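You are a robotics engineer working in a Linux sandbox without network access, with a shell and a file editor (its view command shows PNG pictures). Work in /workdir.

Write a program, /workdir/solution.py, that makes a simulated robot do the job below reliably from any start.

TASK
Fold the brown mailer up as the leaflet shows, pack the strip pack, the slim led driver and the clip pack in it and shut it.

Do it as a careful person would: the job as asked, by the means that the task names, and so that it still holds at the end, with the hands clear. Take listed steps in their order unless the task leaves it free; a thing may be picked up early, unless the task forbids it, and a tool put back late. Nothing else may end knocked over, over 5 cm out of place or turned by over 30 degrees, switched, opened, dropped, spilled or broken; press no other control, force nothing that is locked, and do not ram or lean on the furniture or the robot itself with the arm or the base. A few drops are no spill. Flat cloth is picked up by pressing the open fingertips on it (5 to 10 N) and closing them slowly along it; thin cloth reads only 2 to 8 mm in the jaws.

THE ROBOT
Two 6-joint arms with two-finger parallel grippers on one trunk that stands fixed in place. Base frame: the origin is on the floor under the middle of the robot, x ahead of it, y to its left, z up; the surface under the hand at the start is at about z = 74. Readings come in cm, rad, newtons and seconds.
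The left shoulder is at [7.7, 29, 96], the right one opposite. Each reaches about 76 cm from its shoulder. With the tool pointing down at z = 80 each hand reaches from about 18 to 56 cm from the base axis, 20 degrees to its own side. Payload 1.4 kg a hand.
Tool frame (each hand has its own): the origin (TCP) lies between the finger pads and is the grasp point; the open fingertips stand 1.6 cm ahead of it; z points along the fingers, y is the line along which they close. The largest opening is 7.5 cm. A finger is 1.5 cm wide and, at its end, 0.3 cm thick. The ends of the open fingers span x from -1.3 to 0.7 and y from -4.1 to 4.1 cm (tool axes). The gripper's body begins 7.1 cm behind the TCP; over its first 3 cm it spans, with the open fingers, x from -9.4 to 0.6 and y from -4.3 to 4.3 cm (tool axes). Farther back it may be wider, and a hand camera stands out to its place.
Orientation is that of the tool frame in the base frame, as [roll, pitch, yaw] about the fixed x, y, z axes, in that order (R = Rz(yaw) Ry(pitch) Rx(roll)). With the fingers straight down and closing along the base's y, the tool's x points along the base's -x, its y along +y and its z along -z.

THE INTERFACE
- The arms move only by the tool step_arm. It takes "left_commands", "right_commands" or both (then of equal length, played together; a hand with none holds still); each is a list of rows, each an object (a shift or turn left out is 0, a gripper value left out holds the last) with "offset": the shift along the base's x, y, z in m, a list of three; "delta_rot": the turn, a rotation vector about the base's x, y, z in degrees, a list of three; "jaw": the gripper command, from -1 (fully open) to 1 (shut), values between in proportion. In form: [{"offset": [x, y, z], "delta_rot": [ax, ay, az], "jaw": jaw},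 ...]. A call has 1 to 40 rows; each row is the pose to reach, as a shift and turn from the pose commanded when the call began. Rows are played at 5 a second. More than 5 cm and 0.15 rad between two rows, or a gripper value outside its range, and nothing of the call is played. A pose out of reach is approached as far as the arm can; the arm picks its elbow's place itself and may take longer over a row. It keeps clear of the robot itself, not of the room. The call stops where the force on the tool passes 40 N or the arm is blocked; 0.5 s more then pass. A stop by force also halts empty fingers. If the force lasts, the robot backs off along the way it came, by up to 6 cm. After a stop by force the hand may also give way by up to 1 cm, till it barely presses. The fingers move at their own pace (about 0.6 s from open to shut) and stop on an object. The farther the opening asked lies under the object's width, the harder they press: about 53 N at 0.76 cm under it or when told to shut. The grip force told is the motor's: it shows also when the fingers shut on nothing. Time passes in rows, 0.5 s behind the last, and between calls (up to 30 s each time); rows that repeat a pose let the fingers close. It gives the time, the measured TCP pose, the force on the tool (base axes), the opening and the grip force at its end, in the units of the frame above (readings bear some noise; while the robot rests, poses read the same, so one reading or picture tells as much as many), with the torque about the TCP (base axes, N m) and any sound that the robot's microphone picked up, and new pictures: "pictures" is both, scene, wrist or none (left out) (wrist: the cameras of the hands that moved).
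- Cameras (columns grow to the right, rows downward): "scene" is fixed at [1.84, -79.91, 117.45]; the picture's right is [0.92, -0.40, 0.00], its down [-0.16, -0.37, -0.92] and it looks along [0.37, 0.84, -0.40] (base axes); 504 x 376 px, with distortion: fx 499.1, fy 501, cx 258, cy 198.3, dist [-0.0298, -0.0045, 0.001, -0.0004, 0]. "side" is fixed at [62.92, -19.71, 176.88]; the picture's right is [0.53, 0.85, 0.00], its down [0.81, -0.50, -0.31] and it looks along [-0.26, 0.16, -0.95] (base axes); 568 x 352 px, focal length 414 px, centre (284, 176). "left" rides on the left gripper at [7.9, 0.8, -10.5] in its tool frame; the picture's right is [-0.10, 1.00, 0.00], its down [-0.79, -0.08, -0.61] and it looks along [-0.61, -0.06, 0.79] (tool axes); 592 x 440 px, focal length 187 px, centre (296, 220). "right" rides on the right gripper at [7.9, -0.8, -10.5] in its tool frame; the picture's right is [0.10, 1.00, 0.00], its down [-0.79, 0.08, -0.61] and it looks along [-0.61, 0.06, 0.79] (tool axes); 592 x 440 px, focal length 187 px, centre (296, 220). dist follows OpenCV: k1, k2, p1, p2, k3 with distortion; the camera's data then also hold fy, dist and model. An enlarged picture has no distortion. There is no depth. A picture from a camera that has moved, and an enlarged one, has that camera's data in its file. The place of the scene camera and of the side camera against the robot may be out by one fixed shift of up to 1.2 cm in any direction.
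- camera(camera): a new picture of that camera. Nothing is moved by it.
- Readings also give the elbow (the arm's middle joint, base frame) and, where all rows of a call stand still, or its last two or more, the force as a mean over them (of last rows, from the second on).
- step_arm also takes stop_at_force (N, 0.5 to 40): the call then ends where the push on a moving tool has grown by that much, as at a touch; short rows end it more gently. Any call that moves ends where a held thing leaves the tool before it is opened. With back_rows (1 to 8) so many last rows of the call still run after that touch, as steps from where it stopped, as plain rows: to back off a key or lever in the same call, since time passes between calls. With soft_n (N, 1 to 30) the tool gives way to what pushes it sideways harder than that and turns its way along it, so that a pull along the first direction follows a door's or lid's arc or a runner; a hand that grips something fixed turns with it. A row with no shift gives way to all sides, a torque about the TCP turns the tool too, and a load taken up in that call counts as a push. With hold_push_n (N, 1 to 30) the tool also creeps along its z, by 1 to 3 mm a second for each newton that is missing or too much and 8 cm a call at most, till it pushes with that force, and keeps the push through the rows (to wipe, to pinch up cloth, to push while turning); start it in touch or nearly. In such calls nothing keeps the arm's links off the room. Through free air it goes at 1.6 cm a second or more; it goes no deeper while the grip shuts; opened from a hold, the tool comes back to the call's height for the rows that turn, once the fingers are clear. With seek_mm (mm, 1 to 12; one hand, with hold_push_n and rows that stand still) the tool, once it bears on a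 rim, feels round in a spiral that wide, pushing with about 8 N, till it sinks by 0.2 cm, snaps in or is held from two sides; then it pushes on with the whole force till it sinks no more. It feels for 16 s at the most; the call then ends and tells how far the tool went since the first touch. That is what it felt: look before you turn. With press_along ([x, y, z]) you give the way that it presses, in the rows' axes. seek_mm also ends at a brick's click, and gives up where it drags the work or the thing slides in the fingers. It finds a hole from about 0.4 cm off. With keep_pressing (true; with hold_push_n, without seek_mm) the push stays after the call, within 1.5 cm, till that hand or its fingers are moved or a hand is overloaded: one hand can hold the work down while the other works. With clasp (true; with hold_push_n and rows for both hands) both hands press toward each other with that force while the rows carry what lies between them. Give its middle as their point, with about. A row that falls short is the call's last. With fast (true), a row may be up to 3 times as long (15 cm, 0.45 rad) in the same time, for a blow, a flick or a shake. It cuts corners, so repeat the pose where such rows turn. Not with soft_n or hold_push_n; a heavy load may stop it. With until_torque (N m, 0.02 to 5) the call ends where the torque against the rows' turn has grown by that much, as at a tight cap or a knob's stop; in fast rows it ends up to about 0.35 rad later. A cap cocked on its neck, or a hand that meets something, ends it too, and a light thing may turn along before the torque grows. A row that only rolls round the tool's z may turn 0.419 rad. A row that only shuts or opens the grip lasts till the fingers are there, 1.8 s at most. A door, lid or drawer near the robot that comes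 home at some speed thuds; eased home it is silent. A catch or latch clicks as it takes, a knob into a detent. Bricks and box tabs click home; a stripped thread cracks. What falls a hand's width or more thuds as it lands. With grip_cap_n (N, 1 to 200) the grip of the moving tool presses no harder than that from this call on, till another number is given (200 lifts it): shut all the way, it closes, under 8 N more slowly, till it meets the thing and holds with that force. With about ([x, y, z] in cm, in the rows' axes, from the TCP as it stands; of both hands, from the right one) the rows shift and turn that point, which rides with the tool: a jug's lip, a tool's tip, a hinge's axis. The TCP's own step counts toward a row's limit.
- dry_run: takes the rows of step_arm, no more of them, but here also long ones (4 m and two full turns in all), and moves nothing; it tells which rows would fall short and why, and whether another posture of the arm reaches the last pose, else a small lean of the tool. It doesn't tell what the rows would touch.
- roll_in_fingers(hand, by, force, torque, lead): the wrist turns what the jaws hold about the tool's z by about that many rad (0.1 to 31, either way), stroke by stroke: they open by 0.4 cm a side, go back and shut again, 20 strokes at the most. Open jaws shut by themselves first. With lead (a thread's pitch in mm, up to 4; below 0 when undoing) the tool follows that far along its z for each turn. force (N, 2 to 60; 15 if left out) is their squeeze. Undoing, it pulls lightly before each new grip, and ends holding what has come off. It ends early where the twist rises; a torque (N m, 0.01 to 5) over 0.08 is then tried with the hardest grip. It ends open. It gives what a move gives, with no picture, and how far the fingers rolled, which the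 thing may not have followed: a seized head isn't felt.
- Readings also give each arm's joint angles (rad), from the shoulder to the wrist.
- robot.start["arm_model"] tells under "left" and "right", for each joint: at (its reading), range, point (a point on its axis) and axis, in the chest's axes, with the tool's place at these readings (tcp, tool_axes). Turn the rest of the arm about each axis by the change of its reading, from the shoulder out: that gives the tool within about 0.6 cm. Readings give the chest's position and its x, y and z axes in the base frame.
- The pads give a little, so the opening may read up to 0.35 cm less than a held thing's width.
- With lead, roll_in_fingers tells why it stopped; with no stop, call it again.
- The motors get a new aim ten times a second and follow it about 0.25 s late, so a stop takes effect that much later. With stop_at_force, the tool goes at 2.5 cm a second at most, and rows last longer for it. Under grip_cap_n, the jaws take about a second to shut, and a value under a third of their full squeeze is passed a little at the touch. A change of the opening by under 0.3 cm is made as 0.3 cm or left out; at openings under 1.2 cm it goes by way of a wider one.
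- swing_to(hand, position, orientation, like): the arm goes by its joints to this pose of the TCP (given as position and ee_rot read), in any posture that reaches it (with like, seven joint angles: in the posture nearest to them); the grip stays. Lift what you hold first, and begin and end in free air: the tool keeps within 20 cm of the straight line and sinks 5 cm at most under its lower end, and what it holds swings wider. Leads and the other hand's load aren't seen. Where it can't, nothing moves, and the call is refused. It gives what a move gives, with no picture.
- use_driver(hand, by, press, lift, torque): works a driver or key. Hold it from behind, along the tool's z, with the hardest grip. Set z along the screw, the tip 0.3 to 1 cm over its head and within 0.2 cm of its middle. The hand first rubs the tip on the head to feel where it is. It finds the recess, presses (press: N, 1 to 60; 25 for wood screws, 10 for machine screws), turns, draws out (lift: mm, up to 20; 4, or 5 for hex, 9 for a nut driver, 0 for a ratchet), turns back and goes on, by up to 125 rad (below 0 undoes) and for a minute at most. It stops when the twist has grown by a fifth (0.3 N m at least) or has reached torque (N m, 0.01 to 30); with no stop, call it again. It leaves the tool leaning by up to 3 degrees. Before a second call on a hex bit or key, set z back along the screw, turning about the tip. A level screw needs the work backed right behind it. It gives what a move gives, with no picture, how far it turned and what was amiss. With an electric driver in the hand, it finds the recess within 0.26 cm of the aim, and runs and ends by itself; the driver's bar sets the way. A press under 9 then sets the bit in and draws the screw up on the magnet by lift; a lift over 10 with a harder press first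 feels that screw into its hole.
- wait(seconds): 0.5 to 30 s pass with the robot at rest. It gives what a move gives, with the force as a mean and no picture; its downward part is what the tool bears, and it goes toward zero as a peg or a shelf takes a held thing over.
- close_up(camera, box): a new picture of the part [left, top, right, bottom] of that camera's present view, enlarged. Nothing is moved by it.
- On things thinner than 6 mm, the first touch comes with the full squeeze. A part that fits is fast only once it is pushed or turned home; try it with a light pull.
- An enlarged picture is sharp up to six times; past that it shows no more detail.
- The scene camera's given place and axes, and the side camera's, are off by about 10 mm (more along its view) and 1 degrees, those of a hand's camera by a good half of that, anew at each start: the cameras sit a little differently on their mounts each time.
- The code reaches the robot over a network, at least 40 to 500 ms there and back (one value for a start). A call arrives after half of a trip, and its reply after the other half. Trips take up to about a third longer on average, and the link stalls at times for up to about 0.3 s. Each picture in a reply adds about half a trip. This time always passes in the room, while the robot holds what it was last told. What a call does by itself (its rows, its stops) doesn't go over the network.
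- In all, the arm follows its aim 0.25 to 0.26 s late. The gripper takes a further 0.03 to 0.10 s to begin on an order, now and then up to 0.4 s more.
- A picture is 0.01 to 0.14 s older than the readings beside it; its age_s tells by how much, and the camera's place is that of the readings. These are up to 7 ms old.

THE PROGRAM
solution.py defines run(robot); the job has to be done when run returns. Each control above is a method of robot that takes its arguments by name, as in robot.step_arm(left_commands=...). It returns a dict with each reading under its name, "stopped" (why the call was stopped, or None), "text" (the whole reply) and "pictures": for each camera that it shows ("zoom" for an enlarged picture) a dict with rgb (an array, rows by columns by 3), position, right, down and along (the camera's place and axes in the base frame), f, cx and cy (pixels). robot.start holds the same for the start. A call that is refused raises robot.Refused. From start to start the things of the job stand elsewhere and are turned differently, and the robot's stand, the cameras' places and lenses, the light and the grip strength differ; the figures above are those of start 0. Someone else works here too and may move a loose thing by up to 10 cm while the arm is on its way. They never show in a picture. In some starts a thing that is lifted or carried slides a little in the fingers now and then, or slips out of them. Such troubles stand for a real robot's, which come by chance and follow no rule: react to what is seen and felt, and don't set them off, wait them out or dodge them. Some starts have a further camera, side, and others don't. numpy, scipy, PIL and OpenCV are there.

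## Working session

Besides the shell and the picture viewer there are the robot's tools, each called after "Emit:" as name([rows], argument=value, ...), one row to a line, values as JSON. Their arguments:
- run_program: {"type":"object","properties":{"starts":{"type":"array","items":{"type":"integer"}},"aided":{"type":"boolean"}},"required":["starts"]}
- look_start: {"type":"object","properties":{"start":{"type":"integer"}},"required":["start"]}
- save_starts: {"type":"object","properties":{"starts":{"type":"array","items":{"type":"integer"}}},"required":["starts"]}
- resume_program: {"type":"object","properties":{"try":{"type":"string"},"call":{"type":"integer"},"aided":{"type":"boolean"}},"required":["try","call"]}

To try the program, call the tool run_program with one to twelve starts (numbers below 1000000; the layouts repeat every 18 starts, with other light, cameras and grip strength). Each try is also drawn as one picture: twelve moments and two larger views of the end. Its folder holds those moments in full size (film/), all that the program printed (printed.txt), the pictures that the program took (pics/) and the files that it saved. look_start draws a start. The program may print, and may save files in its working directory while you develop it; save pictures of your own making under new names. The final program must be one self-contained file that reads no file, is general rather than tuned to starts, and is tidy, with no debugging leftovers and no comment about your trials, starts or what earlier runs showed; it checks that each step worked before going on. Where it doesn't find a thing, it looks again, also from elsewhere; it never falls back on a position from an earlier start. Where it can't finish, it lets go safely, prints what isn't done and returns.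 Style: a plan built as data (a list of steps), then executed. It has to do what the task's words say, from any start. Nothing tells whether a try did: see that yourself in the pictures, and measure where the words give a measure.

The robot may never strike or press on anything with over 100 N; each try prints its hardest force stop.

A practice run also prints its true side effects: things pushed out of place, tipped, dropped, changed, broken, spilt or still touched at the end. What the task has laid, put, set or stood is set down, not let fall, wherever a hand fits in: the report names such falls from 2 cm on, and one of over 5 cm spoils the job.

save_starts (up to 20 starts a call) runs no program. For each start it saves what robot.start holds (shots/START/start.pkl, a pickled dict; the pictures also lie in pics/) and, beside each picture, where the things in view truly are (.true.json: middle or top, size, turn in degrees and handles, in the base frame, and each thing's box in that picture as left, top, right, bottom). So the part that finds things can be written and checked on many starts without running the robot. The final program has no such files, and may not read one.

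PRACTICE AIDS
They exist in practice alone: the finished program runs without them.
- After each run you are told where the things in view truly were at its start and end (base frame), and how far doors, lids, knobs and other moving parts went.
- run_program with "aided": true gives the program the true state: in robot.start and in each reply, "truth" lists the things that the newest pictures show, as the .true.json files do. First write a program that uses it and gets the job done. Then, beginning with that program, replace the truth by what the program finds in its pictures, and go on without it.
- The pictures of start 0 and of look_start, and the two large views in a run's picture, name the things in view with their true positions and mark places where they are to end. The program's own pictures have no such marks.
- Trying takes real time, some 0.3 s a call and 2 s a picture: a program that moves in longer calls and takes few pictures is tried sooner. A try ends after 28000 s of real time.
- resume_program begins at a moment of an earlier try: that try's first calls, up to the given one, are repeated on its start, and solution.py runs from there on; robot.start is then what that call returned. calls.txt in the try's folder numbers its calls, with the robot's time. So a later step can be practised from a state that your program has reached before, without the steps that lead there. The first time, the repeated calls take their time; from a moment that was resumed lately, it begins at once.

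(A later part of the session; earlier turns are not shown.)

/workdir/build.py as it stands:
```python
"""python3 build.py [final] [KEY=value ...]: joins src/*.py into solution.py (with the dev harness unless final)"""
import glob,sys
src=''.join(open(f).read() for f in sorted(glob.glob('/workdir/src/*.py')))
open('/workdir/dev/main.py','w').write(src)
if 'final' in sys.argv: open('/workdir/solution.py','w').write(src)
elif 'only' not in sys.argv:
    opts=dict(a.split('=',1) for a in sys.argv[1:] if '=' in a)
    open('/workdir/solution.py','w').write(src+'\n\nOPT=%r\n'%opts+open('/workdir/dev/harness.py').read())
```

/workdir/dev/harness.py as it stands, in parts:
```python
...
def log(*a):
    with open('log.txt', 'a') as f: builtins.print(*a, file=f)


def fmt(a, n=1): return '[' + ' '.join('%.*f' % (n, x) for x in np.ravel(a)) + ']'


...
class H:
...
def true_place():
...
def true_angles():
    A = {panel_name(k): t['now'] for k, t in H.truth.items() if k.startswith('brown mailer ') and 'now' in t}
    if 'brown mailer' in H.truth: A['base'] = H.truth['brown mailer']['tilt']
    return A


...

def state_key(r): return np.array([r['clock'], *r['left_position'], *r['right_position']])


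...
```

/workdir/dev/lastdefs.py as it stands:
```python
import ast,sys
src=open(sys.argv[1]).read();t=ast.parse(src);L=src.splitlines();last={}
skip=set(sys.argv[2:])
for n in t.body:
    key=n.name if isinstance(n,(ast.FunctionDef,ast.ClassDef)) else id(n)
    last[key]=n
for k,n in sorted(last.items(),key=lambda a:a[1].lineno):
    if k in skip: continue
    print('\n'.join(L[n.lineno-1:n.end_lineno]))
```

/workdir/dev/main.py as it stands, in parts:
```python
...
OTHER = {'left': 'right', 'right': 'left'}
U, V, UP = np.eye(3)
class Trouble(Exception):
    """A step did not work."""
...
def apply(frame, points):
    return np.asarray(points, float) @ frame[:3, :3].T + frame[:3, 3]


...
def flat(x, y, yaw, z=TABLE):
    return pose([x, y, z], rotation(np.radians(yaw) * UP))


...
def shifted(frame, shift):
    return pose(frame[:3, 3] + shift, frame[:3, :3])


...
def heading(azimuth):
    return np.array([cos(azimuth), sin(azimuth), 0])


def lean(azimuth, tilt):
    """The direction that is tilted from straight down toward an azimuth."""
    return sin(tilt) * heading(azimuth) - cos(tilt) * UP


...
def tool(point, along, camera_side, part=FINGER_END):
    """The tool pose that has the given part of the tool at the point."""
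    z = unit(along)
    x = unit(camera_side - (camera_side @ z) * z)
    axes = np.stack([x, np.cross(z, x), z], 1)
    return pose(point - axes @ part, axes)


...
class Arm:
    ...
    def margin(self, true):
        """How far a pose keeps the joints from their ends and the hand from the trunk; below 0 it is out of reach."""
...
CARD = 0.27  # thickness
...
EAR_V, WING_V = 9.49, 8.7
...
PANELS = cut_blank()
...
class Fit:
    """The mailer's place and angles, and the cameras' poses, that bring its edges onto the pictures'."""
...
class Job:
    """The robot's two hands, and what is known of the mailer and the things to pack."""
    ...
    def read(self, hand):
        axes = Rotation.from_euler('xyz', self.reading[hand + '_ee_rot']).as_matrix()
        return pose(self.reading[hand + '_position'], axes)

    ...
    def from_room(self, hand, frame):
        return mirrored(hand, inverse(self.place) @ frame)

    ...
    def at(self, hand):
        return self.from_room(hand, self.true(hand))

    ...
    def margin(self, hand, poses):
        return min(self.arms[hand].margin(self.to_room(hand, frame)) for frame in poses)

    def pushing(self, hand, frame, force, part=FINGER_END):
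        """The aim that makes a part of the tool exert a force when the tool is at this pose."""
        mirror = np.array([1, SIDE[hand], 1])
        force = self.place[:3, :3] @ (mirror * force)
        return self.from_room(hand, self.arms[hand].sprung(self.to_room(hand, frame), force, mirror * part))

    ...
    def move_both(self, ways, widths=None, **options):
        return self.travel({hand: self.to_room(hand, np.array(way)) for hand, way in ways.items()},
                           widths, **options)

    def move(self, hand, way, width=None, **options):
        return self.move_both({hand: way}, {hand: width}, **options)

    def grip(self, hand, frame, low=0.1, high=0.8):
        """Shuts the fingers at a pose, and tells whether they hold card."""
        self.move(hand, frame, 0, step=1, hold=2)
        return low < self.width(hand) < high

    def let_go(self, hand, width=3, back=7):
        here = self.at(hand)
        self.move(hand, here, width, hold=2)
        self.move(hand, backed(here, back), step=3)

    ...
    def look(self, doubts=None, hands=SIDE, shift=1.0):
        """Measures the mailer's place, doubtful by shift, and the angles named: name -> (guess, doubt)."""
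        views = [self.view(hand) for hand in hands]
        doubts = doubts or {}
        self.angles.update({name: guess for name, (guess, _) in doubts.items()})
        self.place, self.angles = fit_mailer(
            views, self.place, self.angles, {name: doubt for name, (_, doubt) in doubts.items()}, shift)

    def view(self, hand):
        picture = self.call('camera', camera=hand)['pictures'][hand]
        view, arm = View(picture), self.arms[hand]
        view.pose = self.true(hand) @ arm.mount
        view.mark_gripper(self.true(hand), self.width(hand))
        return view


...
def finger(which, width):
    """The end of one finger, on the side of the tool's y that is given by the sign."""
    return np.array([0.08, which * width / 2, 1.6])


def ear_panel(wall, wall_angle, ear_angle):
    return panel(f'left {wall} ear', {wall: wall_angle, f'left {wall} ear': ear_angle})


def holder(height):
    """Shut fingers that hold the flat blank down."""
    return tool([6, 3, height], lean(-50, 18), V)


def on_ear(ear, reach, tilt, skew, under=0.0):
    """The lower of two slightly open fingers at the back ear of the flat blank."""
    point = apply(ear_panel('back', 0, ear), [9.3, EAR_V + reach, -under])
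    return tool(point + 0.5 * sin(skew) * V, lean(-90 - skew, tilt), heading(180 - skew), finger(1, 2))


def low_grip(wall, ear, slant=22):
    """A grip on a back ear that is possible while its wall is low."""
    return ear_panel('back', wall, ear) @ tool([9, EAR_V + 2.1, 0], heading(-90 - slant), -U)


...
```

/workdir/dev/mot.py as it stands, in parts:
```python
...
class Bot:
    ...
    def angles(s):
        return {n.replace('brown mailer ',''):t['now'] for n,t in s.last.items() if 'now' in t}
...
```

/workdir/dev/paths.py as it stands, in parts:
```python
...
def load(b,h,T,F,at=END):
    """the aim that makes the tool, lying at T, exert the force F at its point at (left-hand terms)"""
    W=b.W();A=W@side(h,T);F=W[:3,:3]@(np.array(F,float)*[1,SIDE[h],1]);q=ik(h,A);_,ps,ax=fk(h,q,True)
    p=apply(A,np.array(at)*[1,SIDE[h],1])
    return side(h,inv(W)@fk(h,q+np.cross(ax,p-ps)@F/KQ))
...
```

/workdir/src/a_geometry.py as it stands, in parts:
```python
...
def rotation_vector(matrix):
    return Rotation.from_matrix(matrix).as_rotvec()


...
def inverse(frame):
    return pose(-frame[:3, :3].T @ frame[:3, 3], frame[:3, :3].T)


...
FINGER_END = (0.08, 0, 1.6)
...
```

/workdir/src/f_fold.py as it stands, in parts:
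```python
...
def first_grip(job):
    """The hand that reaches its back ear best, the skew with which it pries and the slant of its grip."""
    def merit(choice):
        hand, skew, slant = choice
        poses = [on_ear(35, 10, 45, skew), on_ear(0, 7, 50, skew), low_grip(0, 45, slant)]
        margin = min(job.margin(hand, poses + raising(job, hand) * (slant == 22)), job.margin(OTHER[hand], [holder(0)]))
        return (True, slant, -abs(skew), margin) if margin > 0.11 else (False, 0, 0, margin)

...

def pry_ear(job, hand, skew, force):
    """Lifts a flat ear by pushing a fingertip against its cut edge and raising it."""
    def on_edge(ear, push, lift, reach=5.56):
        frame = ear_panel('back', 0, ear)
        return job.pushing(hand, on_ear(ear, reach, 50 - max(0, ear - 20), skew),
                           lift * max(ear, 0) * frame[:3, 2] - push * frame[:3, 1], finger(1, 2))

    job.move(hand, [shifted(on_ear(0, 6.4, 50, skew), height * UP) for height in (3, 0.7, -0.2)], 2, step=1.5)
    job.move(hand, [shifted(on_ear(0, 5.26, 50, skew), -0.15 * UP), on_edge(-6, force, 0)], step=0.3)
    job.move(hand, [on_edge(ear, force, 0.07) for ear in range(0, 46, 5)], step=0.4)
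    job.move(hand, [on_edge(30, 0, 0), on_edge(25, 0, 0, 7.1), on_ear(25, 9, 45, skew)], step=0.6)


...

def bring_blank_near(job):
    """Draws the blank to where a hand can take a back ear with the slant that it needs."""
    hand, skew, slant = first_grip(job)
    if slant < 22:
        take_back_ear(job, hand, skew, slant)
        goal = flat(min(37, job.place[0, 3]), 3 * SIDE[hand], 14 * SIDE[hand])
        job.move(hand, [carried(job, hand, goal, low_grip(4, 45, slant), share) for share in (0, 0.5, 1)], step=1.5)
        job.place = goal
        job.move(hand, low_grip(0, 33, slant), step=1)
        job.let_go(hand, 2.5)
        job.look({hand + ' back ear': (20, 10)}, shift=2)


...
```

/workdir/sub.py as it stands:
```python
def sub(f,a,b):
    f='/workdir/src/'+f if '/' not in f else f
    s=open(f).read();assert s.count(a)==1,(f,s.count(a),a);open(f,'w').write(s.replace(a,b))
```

```bash
cd /workdir && python3 dev/lastdefs.py dev/paths.py | grep -n -A22 "def lift_ear\|def pry" | cut -c1-260 | head -70; grep -l "pry\|lift_ear" runs/*/solution.py | tail -12 | tr '\n' ' '; grep -h "^push\|^top\|^off" runs/0[2-5]*/log.txt | cut -c1-200 | tail -24
```

```text
44:def pry(b,h,P,az,R,top,x=180,N=9,w=2.,tilt=50,k=.07):
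45-    """friction lift (left-hand terms); P: point of the hinge, az: outward direction, R: reach of the panel; k: N per degree"""
46-    e=hz(az);P=np.array([*P,.135]);s=-np.sign(frame(lean(az+180,tilt),hz(x))[2,1]);edge=[.08,s*w/2,1.6]
47-    def at(th,N,r=R,lift=1):
48-        z=lean(az+180,tilt-max(0,th-20));a=np.radians(th)
49-        d=e*np.cos(a)+UP*np.sin(a);n=UP*np.cos(a)-e*np.sin(a)
50-        return load(b,h,tool(P+r*d,z,hz(x),edge),-N*d+lift*k*max(th,0)*n,edge)
51-    F=lambda p:lower(p,lean(az+180,tilt),hz(x),w)
52-    G(b,h,[F(P+(R+1.5)*e+5*UP)],w,step=4)
53-    G(b,h,[F(P+(R+.8)*e+.7*UP),F(P+(R+.8)*e-.2*UP)],step=1.5)
54-    G(b,h,[F(P+(R-.3)*e-.15*UP),at(-6,N)],step=.3,tag='push')
55-    G(b,h,[at(th,N) for th in range(0,top+1,5)],step=.4,tag='top')
56-    G(b,h,[at(top-15,0,R,0),at(top-20,0,R+1.5,0)],step=.5,tag='off')
57-def pad(az,tilt,lat=0,flip=1):
58-    """tool axes for a finger pad that faces azimuth az, tilted up by tilt; lat: lean along the pad, toward tool x"""
59-    t,l=np.radians([tilt,lat]);e=hz(az);n=e*np.cos(t)+UP*np.sin(t);z=e*np.sin(t)-UP*np.cos(t);x=flip*np.cross(UP,e)
60-    return frame(z*np.cos(l)-x*np.sin(l),x),n
61-def at_pad(p,az,tilt,w,lat=0,flip=1):
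62-    R,n=pad(az,tilt,lat,flip);edge=np.array([.08+.4*np.sign(lat),-np.sign(R[:,1]@n)*w/2,1.6])
63-    return pose(np.asarray(p,float)-R@edge,R),edge
64-def catch(b,h,P,az,R,lat=0,flip=1,w=2.,N=6,tilt=10):
65-    """puts the pad against the cut edge of a flat panel; returns the table's height as the hand finds it"""
66-    e=hz(az);P=np.array([*P,0.]);T=lambda r,z:at_pad(P+r*e+z*UP,az+180,tilt,w,lat,flip)[0];edge=at_pad(P,az+180,tilt,w,lat,flip)[1]
--
74:def lift_ear(b,h,u,top,g,w=4.,N=6):
75-    """pries the ear at u up to top degrees and ends with the lower pad flat under it, leaning by g"""
76-    P=(u,9.49);z=catch(b,h,P,90,5.56,0,-1,w,N,14)
77-    def L(th,r=5.3,N=N):
78-        a=np.radians(th);d=np.array([0,np.cos(a),np.sin(a)]);n=np.array([0,-np.sin(a),np.cos(a)]);t=th/top
79-        T,edge=at_pad(np.array([*P,z])+r*d,-90,14+(90-top-14)*t,w,g*t*t,-1)
80-        return load(b,h,T,-N*(1-.6*t)*d+min(.3*th,1.5)*n,edge)
81-    G(b,h,[L(th) for th in (3,7,12)],step=.3,tag='lifted')
82-    G(b,h,[L(th) for th in np.linspace(18,top,6)],step=.5,tag='top')
83-def grip(wall,th,ep,g,r,d,cam,back=0,off=0):
84-    """pose on the left ear of a wall; cam=1: camera toward the wall's top"""
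85-    s=1 if wall=='back' else -1;up=np.array([s,0,0.]);out=np.array([0,1.,0]);g=np.radians(g)
86-    F=frames(FL,{wall:th,'left %s ear'%wall:ep})['left %s ear'%wall]
87-    return F@tool([s*(5.9+r),9.49+d,off],-np.sin(g)*up-np.cos(g)*out,cam*(np.cos(g)*up-np.sin(g)*out),[0,0,0])@pose([0,0,-back])
88-def earframe(wall,th,ep): return frames(FL,{wall:th,'left %s ear'%wall:ep})['left %s ear'%wall]
89-def sweep(wall,th,ep,az,tilt,x,rho=4.5,r=1.4,off=.35):
90-    s=1 if wall=='back' else -1;F=earframe(wall,th,ep)
91-    return tool(apply(F,[s*(5.9+r),9.49+rho,-off]),lean(az,tilt),hz(x)),F[:3,2]
92-SWEEP={'back':([-30,20,60,100,135,165],[[-90,38,200,2.4],[-90,38,215,2.2],[-88,36,242,1.6],[-65,33,250,1.4],[-54,35,258,1.4],[-41,41,258,1.4]]),
93-       'front':([-30,20,60,100,135,165],[[-70,34,240,2.2],[-70,34,240,2.0],[-80,32,250,1.6],[-86,27,255,1.4],[-92,27,255,1.4],[-100,25,255,1.4]])}
94-def swept(wall,th,ep,off=.35,rho=4.5):
95-    e,v=SWEEP[wall];az,tilt,x,r=[np.interp(ep,e,c) for c in np.transpose(v)];return sweep(wall,th,ep,az,tilt,x,rho,r,off)
96-def clamp(back=0,v=6,r=4.2,g=33,th=90):
runs/020_start2/solution.py runs/024_start2/solution.py runs/029_start2/solution.py runs/030_start2/solution.py runs/031_start2/solution.py runs/032_start2/solution.py runs/037_start2/solution.py runs/038_start2/solution.py runs/040_start2/solution.py runs/052_start2/solution.py runs/069_start2/solution.py runs/070_start2/solution.py push #58 t=141.1 left [-11.56, 3.17, 1.0] lag [-1.06, 0.49, -0.62] F [-13.5, 1.5, 8.9] box [0.0, -0.0, 0.1] 0.0 0 {'back': 77, 'Rbe': -3}
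push 10 #59 t=142.5 left [-8.97, 4.69, 2.23] lag [-0.17, 0.13, -0.15] F [3.0, -1.7, -0.4] box [0.4, 0.2, 0.1] -2.0 0 {'back': 76, 'Rbe': -3}
push 30 #60 t=144.4 left [-8.92, 4.86, 4.63] lag [-0.15, 0.07, -0.16] F [1.5, -1.8, -1.6] box [0.4, 0.2, 0.1] -2.0 0 {'back': 76, 'Rbe': -3}
push 50 #61 t=146.2 left [-8.07, 5.01, 6.33] lag [-0.11, -0.02, -0.14] F [2.6, -2.1, 1.1] box [0.4, 0.2, 0.1] -2.0 0 {'back': 76, 'Rbe': -3}
push 70 #62 t=147.9 left [-6.16, 5.04, 6.84] lag [-0.09, -0.04, -0.06] F [-1.5, -0.1, 0.1] box [0.5, 0.2, 0.1] -2.0 0 {'back': 76, 'Rbe': -3}
push 100 #63 t=150.2 left [-3.47, 5.29, 7.12] lag [-0.05, 0.1, 0.07] F [-1.8, 0.9, 1.0] box [0.5, 0.2, 0.1] -2.0 0 {'back': 76, 'Rbe': -3}
push 130 #64 t=152.4 left [-1.21, 5.41, 5.28] lag [0.14, -0.05, 0.24] F [-2.8, 1.5, 0.7] box [0.5, 0.2, 0.1] -2.0 0 {'back': 76, 'Rbe': -3}
push 145 #65 t=153.9 left [-0.81, 5.65, 3.42] lag [0.08, -0.0, 0.09] F [-0.8, 1.1, 2.1] box [0.5, 0.2, 0.1] -2.0 0 {'back': 76, 'Rbe': -3}
push 155 #66 t=155.4 left [-0.82, 5.74, 2.23] lag [0.07, -0.06, 0.18] F [-1.1, 0.7, -1.0] box [0.5, 0.2, 0.1] -2.0 0 {'back': 76, 'Rbe': -3}
push 165 #67 t=157.0 left [-1.02, 5.93, 1.0] lag [0.17, -0.04, 0.35] F [-4.0, 2.5, 6.0] box [0.5, 0.3, 0.1] -2.0 0 {'back': 76, 'Rbe': -3}
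top #62 t=148.6 left [-9.75, 11.07, 5.42] lag [-0.14, 0.22, -0.28] F [0.6, 1.8, 1.6] box [-0.0, -0.0, 0.1] -0.0 0 {'Lfe': 53, 'back': 77, 'Rbe': -3}
top #62 t=148.9 left [-9.78, 11.08, 5.43] lag [-0.17, 0.23, -0.28] F [0.3, 2.0, 2.0] box [-0.0, -0.0, 0.1] -0.0 0 {'Lfe': 53, 'back': 77, 'Rbe': -3}
push 60 #72 t=175.0 left [-8.35, 4.0, 4.88] lag [-0.49, 0.23, -0.74] F [-0.9, 0.6, -3.1] box [-0.0, 0.0, 0.1] 0.0 0 {'back': 76, 'front': 64, 'Lfe': 16, 'Rbe': -3}
push 100 #73 t=176.8 left [-5.2, 4.19, 5.48] lag [-0.62, 0.22, -0.81] F [-2.8, -2.7, -2.7] box [0.1, 0.0, 0.1] -1.0 0 {'front': 98, 'back': 76, 'Lfe': 16, 'Rbe': -3}
push 130 #74 t=178.5 left [-2.4, 4.6, 4.77] lag [0.14, 0.2, 0.4] F [-3.6, 2.2, 5.7] box [0.9, 0.5, 0.1] -5.0 0 {'front': 118, 'back': 74, 'Lfe': 2, 'Rbe': -3}
push 145 #75 t=179.8 left [-1.3, 4.55, 3.84] lag [0.68, -0.14, 1.07] F [-7.1, 1.7, 9.4] box [0.9, 0.5, 0.1] -5.0 0 {'front': 133, 'back': 74, 'Rbe': -3}
push 155 #76 t=181.2 left [-0.73, 4.52, 3.18] lag [1.17, -0.3, 1.68] F [-9.6, 4.1, 12.9] box [1.0, 0.5, 0.1] -5.0 0 {'front': 142, 'back': 74, 'Lfe': -16, 'Rfe': -15, 'Rbe': -3}
push 165 #77 t=182.5 left [-0.2, 4.49, 2.45] lag [1.78, -0.44, 2.28] F [-8.1, 2.7, 14.3] box [1.1, 0.5, 0.1] -5.0 0 {'front': 151, 'back': 74, 'Lfe': -43, 'Rfe': -43, 'Rbe': -3}
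push 100 #75 t=180.2 left [-5.29, 4.15, 5.44] lag [-0.72, 0.17, -0.85] F [-5.2, 1.2, -0.3] box [-0.0, 0.0, 0.1] 0.0 0 {'back': 74, 'front': 98, 'Lfe': 16, 'Rbe': -3}
push 130 #76 t=181.9 left [-2.27, 4.8, 5.07] lag [0.26, 0.4, 0.71] F [-8.9, 2.8, 10.0] box [1.2, 0.6, 0.4] -6.0 1 {'back': 73, 'front': 115, 'Lfe': 16, 'Rbe': -3, 'Router': 2, 'Louter': -6, 'Ltop': 5}
top #62 t=148.6 left [-9.78, 11.08, 5.44] lag [-0.17, 0.23, -0.25] F [0.9, 1.5, 2.3] box [-0.0, -0.0, 0.1] -0.0 0 {'Lfe': 53, 'back': 77, 'Rbe': -3}
off #108 t=244.6 left [8.82, 18.24, 13.35] lag [-0.03, -0.08, -0.2] F [0.7, -1.0, -2.2] box [0.0, -0.0, 0.1] 0.0 0 {'Rfe': -12, 'front': 91, 'Lwing': 2, 'Rbe': -3, 'back': 78, 'Lbe': 88, 'Lfe': 92}
top #59 t=148.6 left [-9.63, 10.84, 5.74] lag [-0.03, -0.02, 0.01] F [0.1, 0.6, 3.6] box [-0.0, -0.0, 0.1] -1.0 0 {'Lfe': 3, 'back': 83, 'Rbe': -4}
off #96 t=243.4 left [7.86, 19.21, 14.05] lag [-0.09, -0.01, -0.14] F [-4.3, -1.3, -0.1] box [-0.0, 0.0, 0.1] 0.0 0 {'Rfe': 92, 'front': 89, 'Rbe': 91, 'back': 92}
```

```bash
cd /workdir && python3 dev/lastdefs.py dev/paths.py | sed -n 64,73p | cut -c1-260; for r in 020 024; do cat runs/${r}_start2/solution.py | cut -c1-220 | head -20;  cut -c1-170 runs/${r}_start2/log.txt | head -14; done
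```

```text
def catch(b,h,P,az,R,lat=0,flip=1,w=2.,N=6,tilt=10):
    """puts the pad against the cut edge of a flat panel; returns the table's height as the hand finds it"""
    e=hz(az);P=np.array([*P,0.]);T=lambda r,z:at_pad(P+r*e+z*UP,az+180,tilt,w,lat,flip)[0];edge=at_pad(P,az+180,tilt,w,lat,flip)[1]
    G(b,h,[T(R+1,4)],w,step=4);G(b,h,[T(R+.7,.8),T(R+.7,-.3)],step=1,hold=1)
    z=apply(side(h,b.now(h)),edge)[2];Fz=b.r.get(h+'_mean force',b.r[h+'_force'])[2];log('table',round(z,2),Fz)
    G(b,h,[T(R+.7,z-.05),T(R-.5,z-.05),load(b,h,T(R-.3,z-.05),-N*e,edge)],step=.4,hold=1,tag='caught')
    return z
def fear(th,ep): return frames(FL,{'front':th,'left front ear':ep})['left front ear']
def pinchF(th,ep,g=42,r=4.2,d=2.2,back=0,off=0):
    g=np.radians(g);return fear(th,ep)@tool([-5.9-r,9.49+d,off],[np.sin(g),-np.cos(g),0],[-np.cos(g),-np.sin(g),0],[0,0,0])@pose([0,0,-back])
import sys;sys.path.insert(0,'/workdir/dev')
from rig import *
def run(robot):
    b=Rig(robot)
    drag(b,38,0,0,{'left':(2,12.5),'right':(2,-12.5)})
    b.save('dragged')
    hold(b,'right',3,-6)
    pry(b,'left',(9.2,9.49),90,5.56,50)
    b.save('pried')
state off by [0.0, 0.02, 0.02, 0.0, 0.01, 0.02, 0.01]
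resumed /workdir/states/30.2_36.46_13.0_80.14_36.38_-6.84_80.1.pkl
press #11 t=33.5 left [2.0, 12.61, 0.17] lag [-0.0, 0.11, 0.25] F [-2.8, 0.1, 6.1] right [2.1, -12.54, 0.03] lag [0.1, -0.04, 0.11] F [-0.3, 0.1, 1.9] box [-0.0, 0.0, 0.1
dragged #12 t=36.0 left [2.56, 7.51, 0.19] lag [-0.34, 0.72, 0.27] F [-4.3, 2.5, 4.8] right [5.75, -17.78, 0.06] lag [-0.06, 0.26, 0.14] F [-3.3, -1.1, 0.9] box [1.2, -4.
made up #13 t=37.4 left [2.71, 6.85, 0.21] lag [-0.51, 0.78, 0.29] F [-3.6, 3.6, 4.1] right [5.86, -18.07, 0.04] lag [-0.0, 0.22, 0.12] F [1.1, 1.2, 2.8] box [1.3, -4.7, 
box at [37.1, 1.35] -2.8
SAVED dragged call 15 t 40.6
hold #17 t=43.8 right [2.79, -5.99, -0.24] lag [-0.21, 0.01, 1.16] F [0.2, -4.6, 22.2] box [0.0, -0.0, 0.1] -0.0 0 {}
push #20 t=50.0 left [9.26, 13.85, 1.01] lag [0.06, 0.98, -0.45] F [3.3, 11.6, 2.5] box [-0.0, 0.1, 0.1] -0.0 0 {}
top #21 t=54.4 left [9.29, 12.16, 4.23] lag [0.09, 1.06, -0.28] F [-2.7, 4.7, 2.5] box [-0.0, 0.1, 0.1] -0.0 0 {'Lbe': 43}
off #22 t=57.1 box [-0.0, 0.1, 0.1] -0.0 0 {'Lbe': 17}
SAVED pried call 23 t 58.3
import sys;sys.path.insert(0,'/workdir/dev')
from paths import *
def run(robot):
    b=Rig(robot);h='left';o=other(h);s=SIDE[h]
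    b.go(left=tool([5,18,10],lean(-90,20),hz(180)),right=side('right',holder(-2.5,3,9)),step=4)
    press(b,o,-2.5,3)
    pry(b,h,(9.3,s*9.49),90*s,5.56,45)
    z=lean(-90,45);L=lambda th,r:lower(arc((9.3,9.49),90,th,r,.14),z,hz(180),2)
    G(b,h,[L(20,7.5),L(6,6.8),L(7,4.8),L(25,4.6),L(43,4.4),L(43,2.6)],step=1,tag='under')
    G(b,h,thin(0,45),0,'grip',hold=4,step=.3);log(b.r[h+'_width'])
    rise(b,o,12)
    M=rel(b,37,0,0)
    b.go(**{h:[blend(np.eye(4),M,t)@side(h,thin(55*t,45-5*t)) for t in (.25,.5,.75,1)]},step=1.5,hold=1);b.tell('raised',h);locate(b)
    press(b,o,-2.5,3)
    G(b,h,[thin(35,40),thin(20,35)],step=1.5)
    G(b,h,thin(20,35),3,hold=3);G(b,h,thin(20,30,d=8),3,'released',step=2)
    b.save('P1')
state off by [0.0, 0.02, 0.02, 0.0, 0.01, 0.02, 0.01]
resumed /workdir/states/30.2_36.46_13.0_80.14_36.38_-6.84_80.1.pkl
hold #12 t=36.8 right [-2.54, -3.09, 0.01] lag [-0.04, -0.09, 0.81] F [-6.5, -5.5, 19.5] box [-0.0, 0.0, 0.1] -0.0 0 {}
push #15 t=42.5 left [9.29, 13.92, 1.08] lag [-0.01, 1.05, -0.39] F [4.0, 10.2, 1.9] box [-0.0, 0.0, 0.1] -0.0 0 {}
top #16 t=46.5 left [9.59, 12.44, 4.01] lag [0.29, 0.96, -0.34] F [7.0, 4.7, 0.3] box [0.1, -0.1, 0.1] -0.0 0 {'Lbe': 37}
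off #17 t=49.2 box [0.1, -0.1, 0.1] -0.0 0 {'Lbe': 14}
under #18 t=52.4 left [9.5, 11.12, 2.54] lag [0.2, 0.34, 0.02] F [0.3, 1.1, 0.8] box [0.2, -0.1, 0.1] -1.0 0 {'Lbe': 38}
grip #19 t=54.5 left [9.38, 11.29, 2.21] lag [0.08, -0.03, 0.23] F [-2.5, -0.1, 3.4] box [0.2, -0.1, 0.1] -1.0 0 {'Lbe': 45}
0.19
raised #21 t=59.5 left [6.16, 6.03, 3.92] lag [-0.3, -0.15, 0.04] F [-0.6, 1.6, 3.6] box [1.1, -6.2, 0.3] 6.0 1 {'Lbe': 40, 'back': 52}
box at [36.7, -0.2] -0.7
hold #23 t=62.6 right [-2.44, -3.08, -0.06] lag [0.06, -0.08, 0.74] F [-6.3, -4.2, 23.2] box [-0.0, 0.0, 0.1] 1.0 0 {'Lbe': 40, 'back': 52}
released #26 t=68.0 left [7.69, 16.47, 4.88] lag [-0.03, 0.05, -0.18] F [-0.7, 0.2, -2.8] box [0.2, 0.0, 0.1] -0.0 0 {'Lbe': 22, 'back': 19}
SAVED P1 call 27 t 69.3
```

```bash
cd /workdir && python3 - <<'EOF'
from sub import sub
s=open('src/e_poses.py').read()
a=s.index('def on_ear');b=s.index('def low_grip')
s=s[:a]+'''def on_ear(ear, reach, tilt=12, skew=0, width=4):
    """The lower of two open fingers at the back ear of the flat blank."""
    point = apply(ear_panel('back', 0, ear), [9.3, EAR_V + reach, -CARD / 2])
    return tool(point, lean(-90 - skew, tilt), heading(180 - skew), finger(1, width))


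'''+s[b:]
s=s.replace('tool([6, 3, height]','tool([8, 3, height]')
open('src/e_poses.py','w').write(s)
s=open('src/f_fold.py').read()
a=s.index('def pry_ear');b=s.index('def bring_blank_near')
s=s[:a]+'''def pry_ear(job, hand, force):
    """Lifts a flat ear by pushing a fingertip against its cut edge and raising it."""
    def on_edge(ear, push, reach=5.56):
        axes = ear_panel('back', 0, ear)[:3, :3]
        return job.pushing(hand, shifted(on_ear(ear, reach), table * UP), axes @ [0, -push, min(2, ear / 8)], tip)

    tip = finger(1, 4)
    job.move(hand, [shifted(on_ear(0, 6.3), height * UP) for height in (3, 0.8, -0.35)], 4, step=1, hold=1)
    table = apply(job.at(hand), tip)[2] - 0.08
    job.move(hand, [on_edge(0, 0, 6.3), on_edge(0, 0, 5.1), on_edge(0, force)], step=0.4, hold=1)
    if apply(job.at(hand), tip)[1] > EAR_V + 5:
        job.move(hand, [on_edge(ear, force) for ear in range(5, 51, 5)], step=0.4, hold=1)
    job.move(hand, [on_edge(35, 0), on_edge(28, 0, 7.5)], step=0.8)


def take_back_ear(job, hand, skew, slant):
    helper, ear, ready = OTHER[hand], hand + ' back ear', on_ear(22, 9, 45, skew, 3)
    job.move_both({hand: ready, helper: holder(10)}, {hand: 3, helper: 0}, step=4)
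    job.look({ear: (job.angles[ear], 5)}, shift=2)
    job.move(helper, [holder(1.5), holder(0.6), holder(-0.7)], step=1.2)
    for force in (7, 9, 7, 11, 9):
        if job.angles[ear] < 10:
            pry_ear(job, hand, force)
            job.move(hand, ready, 3)
            job.look({ear: (12, 10)})
        if job.angles[ear] >= 10:
            job.move(hand, [on_ear(angle, reach, 45, skew, 3) for angle, reach in (
                (15, 7.5), (5, 6.8), (6, 4.8), (25, 4.6), (43, 4.4), (43, 2.4))], 3, step=1)
            job.move(hand, low_grip(0, 45, slant), 1.2)
            if job.grip(hand, low_grip(0, 45, slant)):
                job.move(helper, [holder(0.8), holder(12)], step=3)
                return
            job.let_go(hand, 3)
            job.move(hand, ready)
            job.look({ear: (12, 10)})
    raise Trouble('the back ear could not be lifted')


'''+s[b:]
s=s.replace("poses = [on_ear(35, 10, 45, skew), on_ear(0, 7, 50, skew), low_grip(0, 45, slant)]","poses = [on_ear(0, 6.3), on_ear(28, 7.5), on_ear(22, 9, 45, skew, 3), on_ear(5, 6.8, 45, skew, 3),\n                 low_grip(0, 45, slant)]")
open('src/f_fold.py','w').write(s)
EOF
python3 build.py fix=1 && python3 - <<'EOF'
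import sys,pickle;sys.path.insert(0,'/workdir/dev')
from main import *
lay=pickle.load(open('/workdir/tmp/lay.pkl','rb'))
class R: start=pickle.load(open('/workdir/shots/2/start.pkl','rb'))
job=Job(R)
for s in range(18):
    job.place=flat(*lay[s]);h,k,sl=first_grip(job)
    print(s,h,k,sl,np.round([job.margin(h,[f]) for f in [on_ear(0, 6.3), on_ear(28, 7.5), on_ear(22, 9, 45, k, 3), on_ear(5, 6.8, 45, k, 3),low_grip(0,45,sl)]]+[job.margin(OTHER[h],[holder(z)]) for z in (0,12)],2))
EOF
```

```text
0 right 0 22 [1.02 1.01 0.77 0.76 0.69 0.88 0.71]
1 right 0 22 [0.99 0.93 0.76 0.77 0.41 0.88 0.51]
2 right 0 22 [0.83 0.74 0.78 0.79 0.44 0.92 0.8 ]
3 right 0 22 [0.46 0.55 0.13 0.13 0.75 1.03 0.67]
4 right 0 22 [1.03 0.91 0.75 0.76 0.6  1.01 0.91]
5 right 0 22 [0.84 0.75 0.76 0.76 0.32 0.79 0.4 ]
6 right 0 22 [0.94 0.97 0.74 0.75 0.61 1.02 0.65]
7 right 24 22 [0.5  0.57 0.18 0.24 0.61 0.47 0.47]
8 left 0 22 [0.94 0.96 0.63 0.65 0.68 0.86 0.76]
9 left 0 22 [0.69 0.61 0.84 0.85 0.45 0.76 0.76]
10 right 0 22 [0.9  0.8  0.76 0.76 0.39 1.04 0.76]
11 right 0 0 [0.51 0.41 0.59 0.69 0.76 0.82 0.42]
12 left 0 22 [1.06 0.95 0.79 0.8  0.69 0.9  0.81]
13 left 0 22 [1.   0.88 0.75 0.75 0.42 1.13 0.75]
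14 right 33 22 [0.23 0.37 0.13 0.21 0.41 0.84 0.74]
15 right 0 22 [1.05 0.94 0.75 0.76 0.64 1.02 0.74]
16 right 0 22 [1.06 0.95 0.8  0.82 0.68 0.65 0.64]
17 right 0 22 [0.96 0.99 0.43 0.47 0.74 0.49 0.49]
```

Emit:
resume_program(try="070_start2", call=68, aided=true)

```text
start 2: the program ran to its end; ended at 170 s after 34 calls; force stops 0; side effects: mailer back is still touched; picture: runs/071_start2/film.png
truly, at the start (base frame, cm): brown mailer middle [36.3, 6.1, 74.1], turned -97.0 degrees; strip pack middle [26.1, -25.4, 74.8], turned -113.0 degrees; brown mailer inside top [36.7, 6.0, 74.3], turned -97.0 degrees; slim led driver middle [41.6, 39.9, 74.9], turned -89.0 degrees; clip pack middle [58.9, 34.8, 74.8], turned 174.0 degrees; brown mailer right front ear middle [25.9, -4.9, 74.1], turned to -0.0 degrees (shut 90.0, open 0.0); blue plug middle [26.3, 65.8, 74.7], turned -90.0 degrees; brown mailer right outer wall middle [34.8, -7.0, 74.1], turned to -0.0 degrees (shut 90.0, open 0.0); brown mailer right wall top middle [34.4, -10.7, 74.1], turned to 0.0 degrees (shut 90.0, open 0.0); brown mailer right inner wall middle [33.9, -14.3, 74.1], turned to 0.0 degrees (shut 90.0, open 0.0); brown mailer front wall middle [27.2, 7.1, 74.1], turned to 0.0 degrees (shut 90.0, open 0.0); blue test lead middle [40.7, 65.7, 74.3]; brown mailer right back ear middle [44.0, -7.0, 74.1], turned to 0.0 degrees (shut 90.0, open 0.0); brown mailer back wall middle [45.5, 5.0, 74.1], turned to -0.0 degrees (shut 90.0, open 0.0); brown mailer left front ear middle [28.7, 19.2, 74.1], turned to -0.0 degrees (shut 90.0, open 0.0); brown mailer right lid wing middle [53.3, -7.2, 74.1], turned to 0.0 degrees (shut 90.0, open 0.0)
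truly, at the end (base frame, cm): brown mailer middle [36.4, 6.1, 74.2], turned -97.0 degrees; strip pack middle [41.4, -35.2, 74.8], turned -179.0 degrees; brown mailer inside top [36.8, 6.0, 74.3], turned -97.0 degrees; slim led driver middle [41.6, 39.9, 74.9], turned -89.0 degrees; clip pack middle [48.7, 35.1, 74.8], turned 180.0 degrees; brown mailer back wall middle [45.6, 5.0, 74.1], turned to 0.0 degrees (shut 90.0, open 0.0); brown mailer right back ear middle [44.1, -7.0, 74.2], turned to 0.1 degrees (shut 90.0, open 0.0); brown mailer left back ear middle [46.9, 17.1, 74.2], turned to 0.1 degrees (shut 90.0, open 0.0); brown mailer right wall top middle [34.5, -10.7, 74.2], turned to -0.0 degrees (shut 90.0, open 0.0); brown mailer right inner wall middle [34.1, -14.3, 74.2], turned to -0.0 degrees (shut 90.0, open 0.0); brown mailer lid middle [54.7, 3.9, 74.1], turned to 0.0 degrees (shut 90.0, open 0.0); brown mailer right outer wall middle [34.9, -7.0, 74.2], turned to 0.0 degrees (shut 90.0, open 0.0); brown mailer left outer wall middle [38.0, 19.2, 74.2], turned to 0.0 degrees (shut 90.0, open 0.0); brown mailer right lid wing middle [53.4, -7.2, 74.2], turned to 0.0 degrees (shut 90.0, open 0.0); brown mailer left lid wing middle [56.0, 15.1, 74.2], turned to 0.1 degrees (shut 90.0, open 0.0); brown mailer left wall top middle [38.4, 22.8, 74.2], turned to -0.0 degrees (shut 90.0, open 0.0)
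truly, parts that move: brown mailer right front ear turns from 90 (shut) to 0 (open) degrees: -0 at the start, -0 to -0 on the way, -0 at the end; brown mailer right outer wall turns from 90 (shut) to 0 (open) degrees: -0 at the start, -0 to -0 on the way, 0 at the end; brown mailer right wall top turns from 90 (shut) to 0 (open) degrees: 0 at the start, 0 to 0 on the way, -0 at the end; brown mailer right inner wall turns from 90 (shut) to 0 (open) degrees: 0 at the start, 0 to 0 on the way, -0 at the end; brown mailer front wall turns from 90 (shut) to 0 (open) degrees: 0 at the start, 0 to 0 on the way, 0 at the end; brown mailer right back ear turns from 90 (shut) to 0 (open) degrees: 0 at the start, 0 to 1.4 on the way, 0.1 at the end; brown mailer back wall turns from 90 (shut) to 0 (open) degrees: -0 at the start, -0 to -0 on the way, 0 at the end; brown mailer left front ear turns from 90 (shut) to 0 (open) degrees: -0 at the start, -0 to -0 on the way, -0 at the end
STOPPED raise the back wall Trouble('the back ear could not be lifted')
```

```bash
cd /workdir && ./L 200 | head -24
```

```text
/workdir/runs/071_start2/
resumed 107.5_44.23_35.27_93.82_44.17_-35.49_93.93.pkl off [0.00 0.01 0.01 -0.02 -0.01 0.01 0.01]
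#69 111s take_back_ear:975 R[9.3 16.9 4.4] lag[-0.0 0.1 -0.0] F[-3 0 1] w3.04 L[7.9 3.2 10.0] lag[-0.1 0.2 0.0] F[-4 1 0] w0.00 
  LOOK take_back_ear:976 0.3s err[0.10 0.06 -0.14] Rbe 0/0 
#72 115s take_back_ear:977 L[8.0 3.2 0.2] lag[-0.0 0.2 0.9] F[-7 2 23] w0.00 
#73 118s pry_ear:965 R[9.3 13.7 0.3] lag[-0.0 -0.1 0.2] F[0 1 1] w3.94 
#74 121s pry_ear:967 R[9.3 12.3 0.4] lag[-0.5 1.5 -0.4] F[2 3 0] w3.97 
#75 123s pry_ear:970 R[9.2 13.9 3.7] lag[-0.1 0.1 -0.2] F[4 -2 -1] w3.94 
#76 125s take_back_ear:981 R[9.3 17.0 4.3] lag[-0.0 0.1 -0.1] F[4 -1 -2] w3.04 
  LOOK take_back_ear:982 0.2s err[0.11 0.03 -0.21] Rbe 0/0 
#79 129s pry_ear:965 R[9.2 13.7 0.2] lag[-0.1 -0.1 0.2] F[-2 2 2] w3.94 
#80 132s pry_ear:967 R[9.4 12.3 0.4] lag[-0.6 2.2 -0.6] F[-0 6 -0] w4.00 
#81 134s pry_ear:970 R[9.2 13.9 3.7] lag[-0.1 0.1 -0.2] F[3 -3 -1] w3.94 
#82 136s take_back_ear:981 R[9.3 16.9 4.4] lag[-0.0 0.1 -0.1] F[4 -0 -1] w3.04 
  LOOK take_back_ear:982 0.2s err[0.05 0.03 -0.25] Rbe 0/0 
#85 140s pry_ear:965 R[9.2 13.8 0.3] lag[-0.1 -0.0 0.2] F[-0 -0 2] w3.94 
#86 143s pry_ear:967 R[9.4 12.3 0.4] lag[-0.4 1.6 -0.5] F[-1 4 -1] w3.97 
#87 145s pry_ear:970 R[9.3 13.8 3.8] lag[-0.1 -0.0 -0.1] F[5 -3 -2] w3.94 
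#88 147s take_back_ear:981 R[9.2 16.9 4.3] lag[-0.1 0.1 -0.1] F[1 -1 -1] w3.04 
  LOOK take_back_ear:982 0.2s err[0.10 0.01 -0.18] Rbe 0/0 
#91 150s pry_ear:965 R[9.3 13.7 0.3] lag[0.0 -0.1 0.2] F[-0 1 1] w3.94 
#92 154s pry_ear:967 R[9.4 12.2 0.5] lag[-0.7 2.7 -0.9] F[3 5 -2] w4.00 
#93 156s pry_ear:970 R[9.3 13.8 3.8] lag[-0.0 0.0 -0.2] F[4 -2 -1] w3.94 
#94 158s take_back_ear:981 R[9.3 16.9 4.3] lag[0.0 0.1 -0.1] F[5 -1 -1] w3.04 
```

```bash
cd /workdir && grep -h -B1 -A2 "^caught" runs/038*/log.txt runs/052*/log.txt runs/03[0-2]*/log.txt| cut -c1-190 | head -20; ./P '_right' 2 1 '0:1'
```

```text
table -0.05 4.8
caught #60 t=143.7 left [-9.6, 12.75, 0.51] lag [-0.35, 1.69, -0.38] F [-0.2, 4.4, -0.7] box [-0.0, -0.0, 0.1] -0.0 0 {'back': 77, 'Rbe': -3}
lifted #61 t=145.6 left [-9.52, 12.76, 1.64] lag [-0.54, 1.45, -0.7] F [2.6, 2.7, -0.6] box [-0.0, -0.0, 0.1] -0.0 0 {'Lfe': 10, 'back': 77, 'Rbe': -3}
top #62 t=148.9 left [-9.78, 11.08, 5.43] lag [-0.17, 0.23, -0.28] F [0.3, 2.0, 2.0] box [-0.0, -0.0, 0.1] -0.0 0 {'Lfe': 53, 'back': 77, 'Rbe': -3}
--
table -0.03 5.1
caught #57 t=143.6 left [-9.73, 12.75, 0.52] lag [-0.5, 1.69, -0.39] F [-0.4, 5.5, 0.6] box [-0.0, -0.0, 0.1] -1.0 0 {'back': 83, 'Rbe': -4}
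lifted #58 t=145.5 left [-9.63, 12.78, 1.73] lag [-0.68, 1.47, -0.61] F [2.8, 2.8, -2.0] box [-0.0, -0.0, 0.1] -1.0 0 {'Lfe': 10, 'back': 83, 'Rbe': -4}
top #59 t=148.6 left [-9.63, 10.84, 5.74] lag [-0.03, -0.02, 0.01] F [0.1, 0.6, 3.6] box [-0.0, -0.0, 0.1] -1.0 0 {'Lfe': 3, 'back': 83, 'Rbe': -4}
['090_right.png']
```

```bash
cd /workdir && python3 - <<'EOF'
from sub import sub
s=open('src/f_fold.py').read()
a=s.index('def pry_ear');b=s.index('def take_back_ear')
s=s[:a]+'''def pry_ear(job, hand, force):
    """Lifts a flat ear by pushing a fingertip against its cut edge and raising it."""
    def on_edge(ear, push, reach=5.56):
        axes = ear_panel('back', 0, ear)[:3, :3]
        return job.pushing(hand, shifted(on_ear(ear, reach), felt), axes @ [0, -push, min(2, ear / 8)], tip)

    tip, felt = finger(1, 4), np.zeros(3)
    job.move(hand, [shifted(on_ear(0, 6.7), height * UP) for height in (3, 0.8, -0.35)], 4, step=1, hold=1)
    job.probe(hand)
    felt[2] = apply(job.at(hand), tip)[2] - 0.08
    job.move(hand, [on_edge(0, 0, 6.7), on_edge(0, 0, 4.9), on_edge(0, force, 5.2)], step=0.4, hold=1)
    job.probe(hand)
    felt[1] = apply(job.at(hand), tip)[1] - EAR_V - 5.56
    if felt[1] > -1.4:
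        job.move(hand, [on_edge(ear, force) for ear in range(5, 51, 5)], step=0.4, hold=1)
    job.probe(hand)
    job.move(hand, [on_edge(35, 0), on_edge(28, 0, 7.5)], step=0.8)
    job.probe(hand)


'''+s[b:]
open('src/f_fold.py','w').write(s)
sub('dev/harness.py','''def state_key''','''def probe(job, hand):
    v = job.view(hand); A = {**job.angles, **true_angles()}
    f = Fit([v], H.gauge @ true_place(), A, dict.fromkeys(PANELS, 0.01), 0.001, (1., .04))
    T = job.from_room(hand, f.cameras[0] @ inverse(job.arms[hand].mount)); R = job.at(hand)
    log('   probe', hand, 'tip seen-read', fmt(apply(T, FINGER_END) - apply(R, FINGER_END), 2), 'rot', fmt(np.degrees(rotation_vector(T[:3, :3] @ R[:3, :3].T))), f.matches, round(f.support, 2))


Job.probe = probe


def state_key''')
EOF
python3 build.py fix=1
```

```text
(no output)
```

Emit:
resume_program(try="070_start2", call=68, aided=true)

```text
start 2: the program ran to its end; ended at 170 s after 33 calls; force stops 0; side effects: mailer left back ear is still touched; picture: runs/072_start2/film.png
truly, at the start (base frame, cm): brown mailer middle [36.3, 6.1, 74.1], turned -97.0 degrees; strip pack middle [26.1, -25.4, 74.8], turned -113.0 degrees; brown mailer inside top [36.7, 6.0, 74.3], turned -97.0 degrees; slim led driver middle [41.6, 39.9, 74.9], turned -89.0 degrees; clip pack middle [58.9, 34.8, 74.8], turned 174.0 degrees; brown mailer right front ear middle [25.9, -4.9, 74.1], turned to -0.0 degrees (shut 90.0, open 0.0); blue plug middle [26.3, 65.8, 74.7], turned -90.0 degrees; brown mailer right outer wall middle [34.8, -7.0, 74.1], turned to -0.0 degrees (shut 90.0, open 0.0); brown mailer right wall top middle [34.4, -10.7, 74.1], turned to 0.0 degrees (shut 90.0, open 0.0); brown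 mailer right inner wall middle [33.9, -14.3, 74.1], turned to 0.0 degrees (shut 90.0, open 0.0); brown mailer front wall middle [27.2, 7.1, 74.1], turned to 0.0 degrees (shut 90.0, open 0.0); blue test lead middle [40.7, 65.7, 74.3]; brown mailer right back ear middle [44.0, -7.0, 74.1], turned to 0.0 degrees (shut 90.0, open 0.0); brown mailer back wall middle [45.5, 5.0, 74.1], turned to -0.0 degrees (shut 90.0, open 0.0); brown mailer left front ear middle [28.7, 19.2, 74.1], turned to -0.0 degrees (shut 90.0, open 0.0); brown mailer right lid wing middle [53.3, -7.2, 74.1], turned to 0.0 degrees (shut 90.0, open 0.0)
truly, at the end (base frame, cm): brown mailer middle [38.6, 0.6, 74.5], turned -92.0 degrees; strip pack middle [41.4, -35.2, 74.8], turned -179.0 degrees; brown mailer inside top [39.0, 0.6, 74.7], turned -92.0 degrees; slim led driver middle [41.6, 39.9, 74.9], turned -89.0 degrees; clip pack middle [48.7, 35.1, 74.8], turned 180.0 degrees; brown mailer left back ear middle [45.0, 12.5, 77.9], turned to 0.7 degrees (shut 90.0, open 0.0); brown mailer right back ear middle [42.9, -11.5, 78.1], turned to 23.5 degrees (shut 90.0, open 0.0); brown mailer right lid wing middle [43.9, -10.7, 87.4], turned to 0.1 degrees (shut 90.0, open 0.0); brown mailer left outer wall middle [39.2, 13.8, 74.5], turned to 0.7 degrees (shut 90.0, open 0.0); brown mailer left wall top middle [39.4, 17.5, 74.5], turned to -0.0 degrees (shut 90.0, open 0.0); brown mailer left lid wing middle [44.9, 11.7, 87.2], turned to 0.1 degrees (shut 90.0, open 0.0); brown mailer right wall top middle [37.9, -16.3, 74.7], turned to -0.0 degrees (shut 90.0, open 0.0); brown mailer right outer wall middle [38.1, -12.6, 74.7], turned to -0.0 degrees (shut 90.0, open 0.0); brown mailer right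 inner wall middle [37.8, -19.9, 74.7], turned to -0.0 degrees (shut 90.0, open 0.0); brown mailer left inner wall middle [39.5, 21.1, 74.5], turned to -0.0 degrees (shut 90.0, open 0.0); brown mailer back wall middle [44.5, 0.4, 78.2], turned to 88.1 degrees (shut 90.0, open 0.0)
truly, parts that move: brown mailer right front ear turns from 90 (shut) to 0 (open) degrees: -0 at the start, -0 to 0.1 on the way, 0.1 at the end; brown mailer right outer wall turns from 90 (shut) to 0 (open) degrees: -0 at the start, -0 to 0.1 on the way, -0 at the end; brown mailer right wall top turns from 90 (shut) to 0 (open) degrees: 0 at the start, 0 to 0 on the way, -0 at the end; brown mailer right inner wall turns from 90 (shut) to 0 (open) degrees: 0 at the start, 0 to 0 on the way, -0 at the end; brown mailer front wall turns from 90 (shut) to 0 (open) degrees: 0 at the start, 0 to 0 on the way, 0 at the end; brown mailer right back ear turns from 90 (shut) to 0 (open) degrees: 0 at the start, 0 to 50.9 on the way, 23.5 at the end; brown mailer back wall turns from 90 (shut) to 0 (open) degrees: -0 at the start, -0 to 88.1 on the way, 88.1 at the end; brown mailer left front ear turns from 90 (shut) to 0 (open) degrees: -0 at the start, -0 to -0 on the way, -0 at the end
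STOPPED raise the back wall Trouble('row 3: joint 6 at its end (1 is at the shoulder); short by 2.1 cm and 0.035 rad')
```

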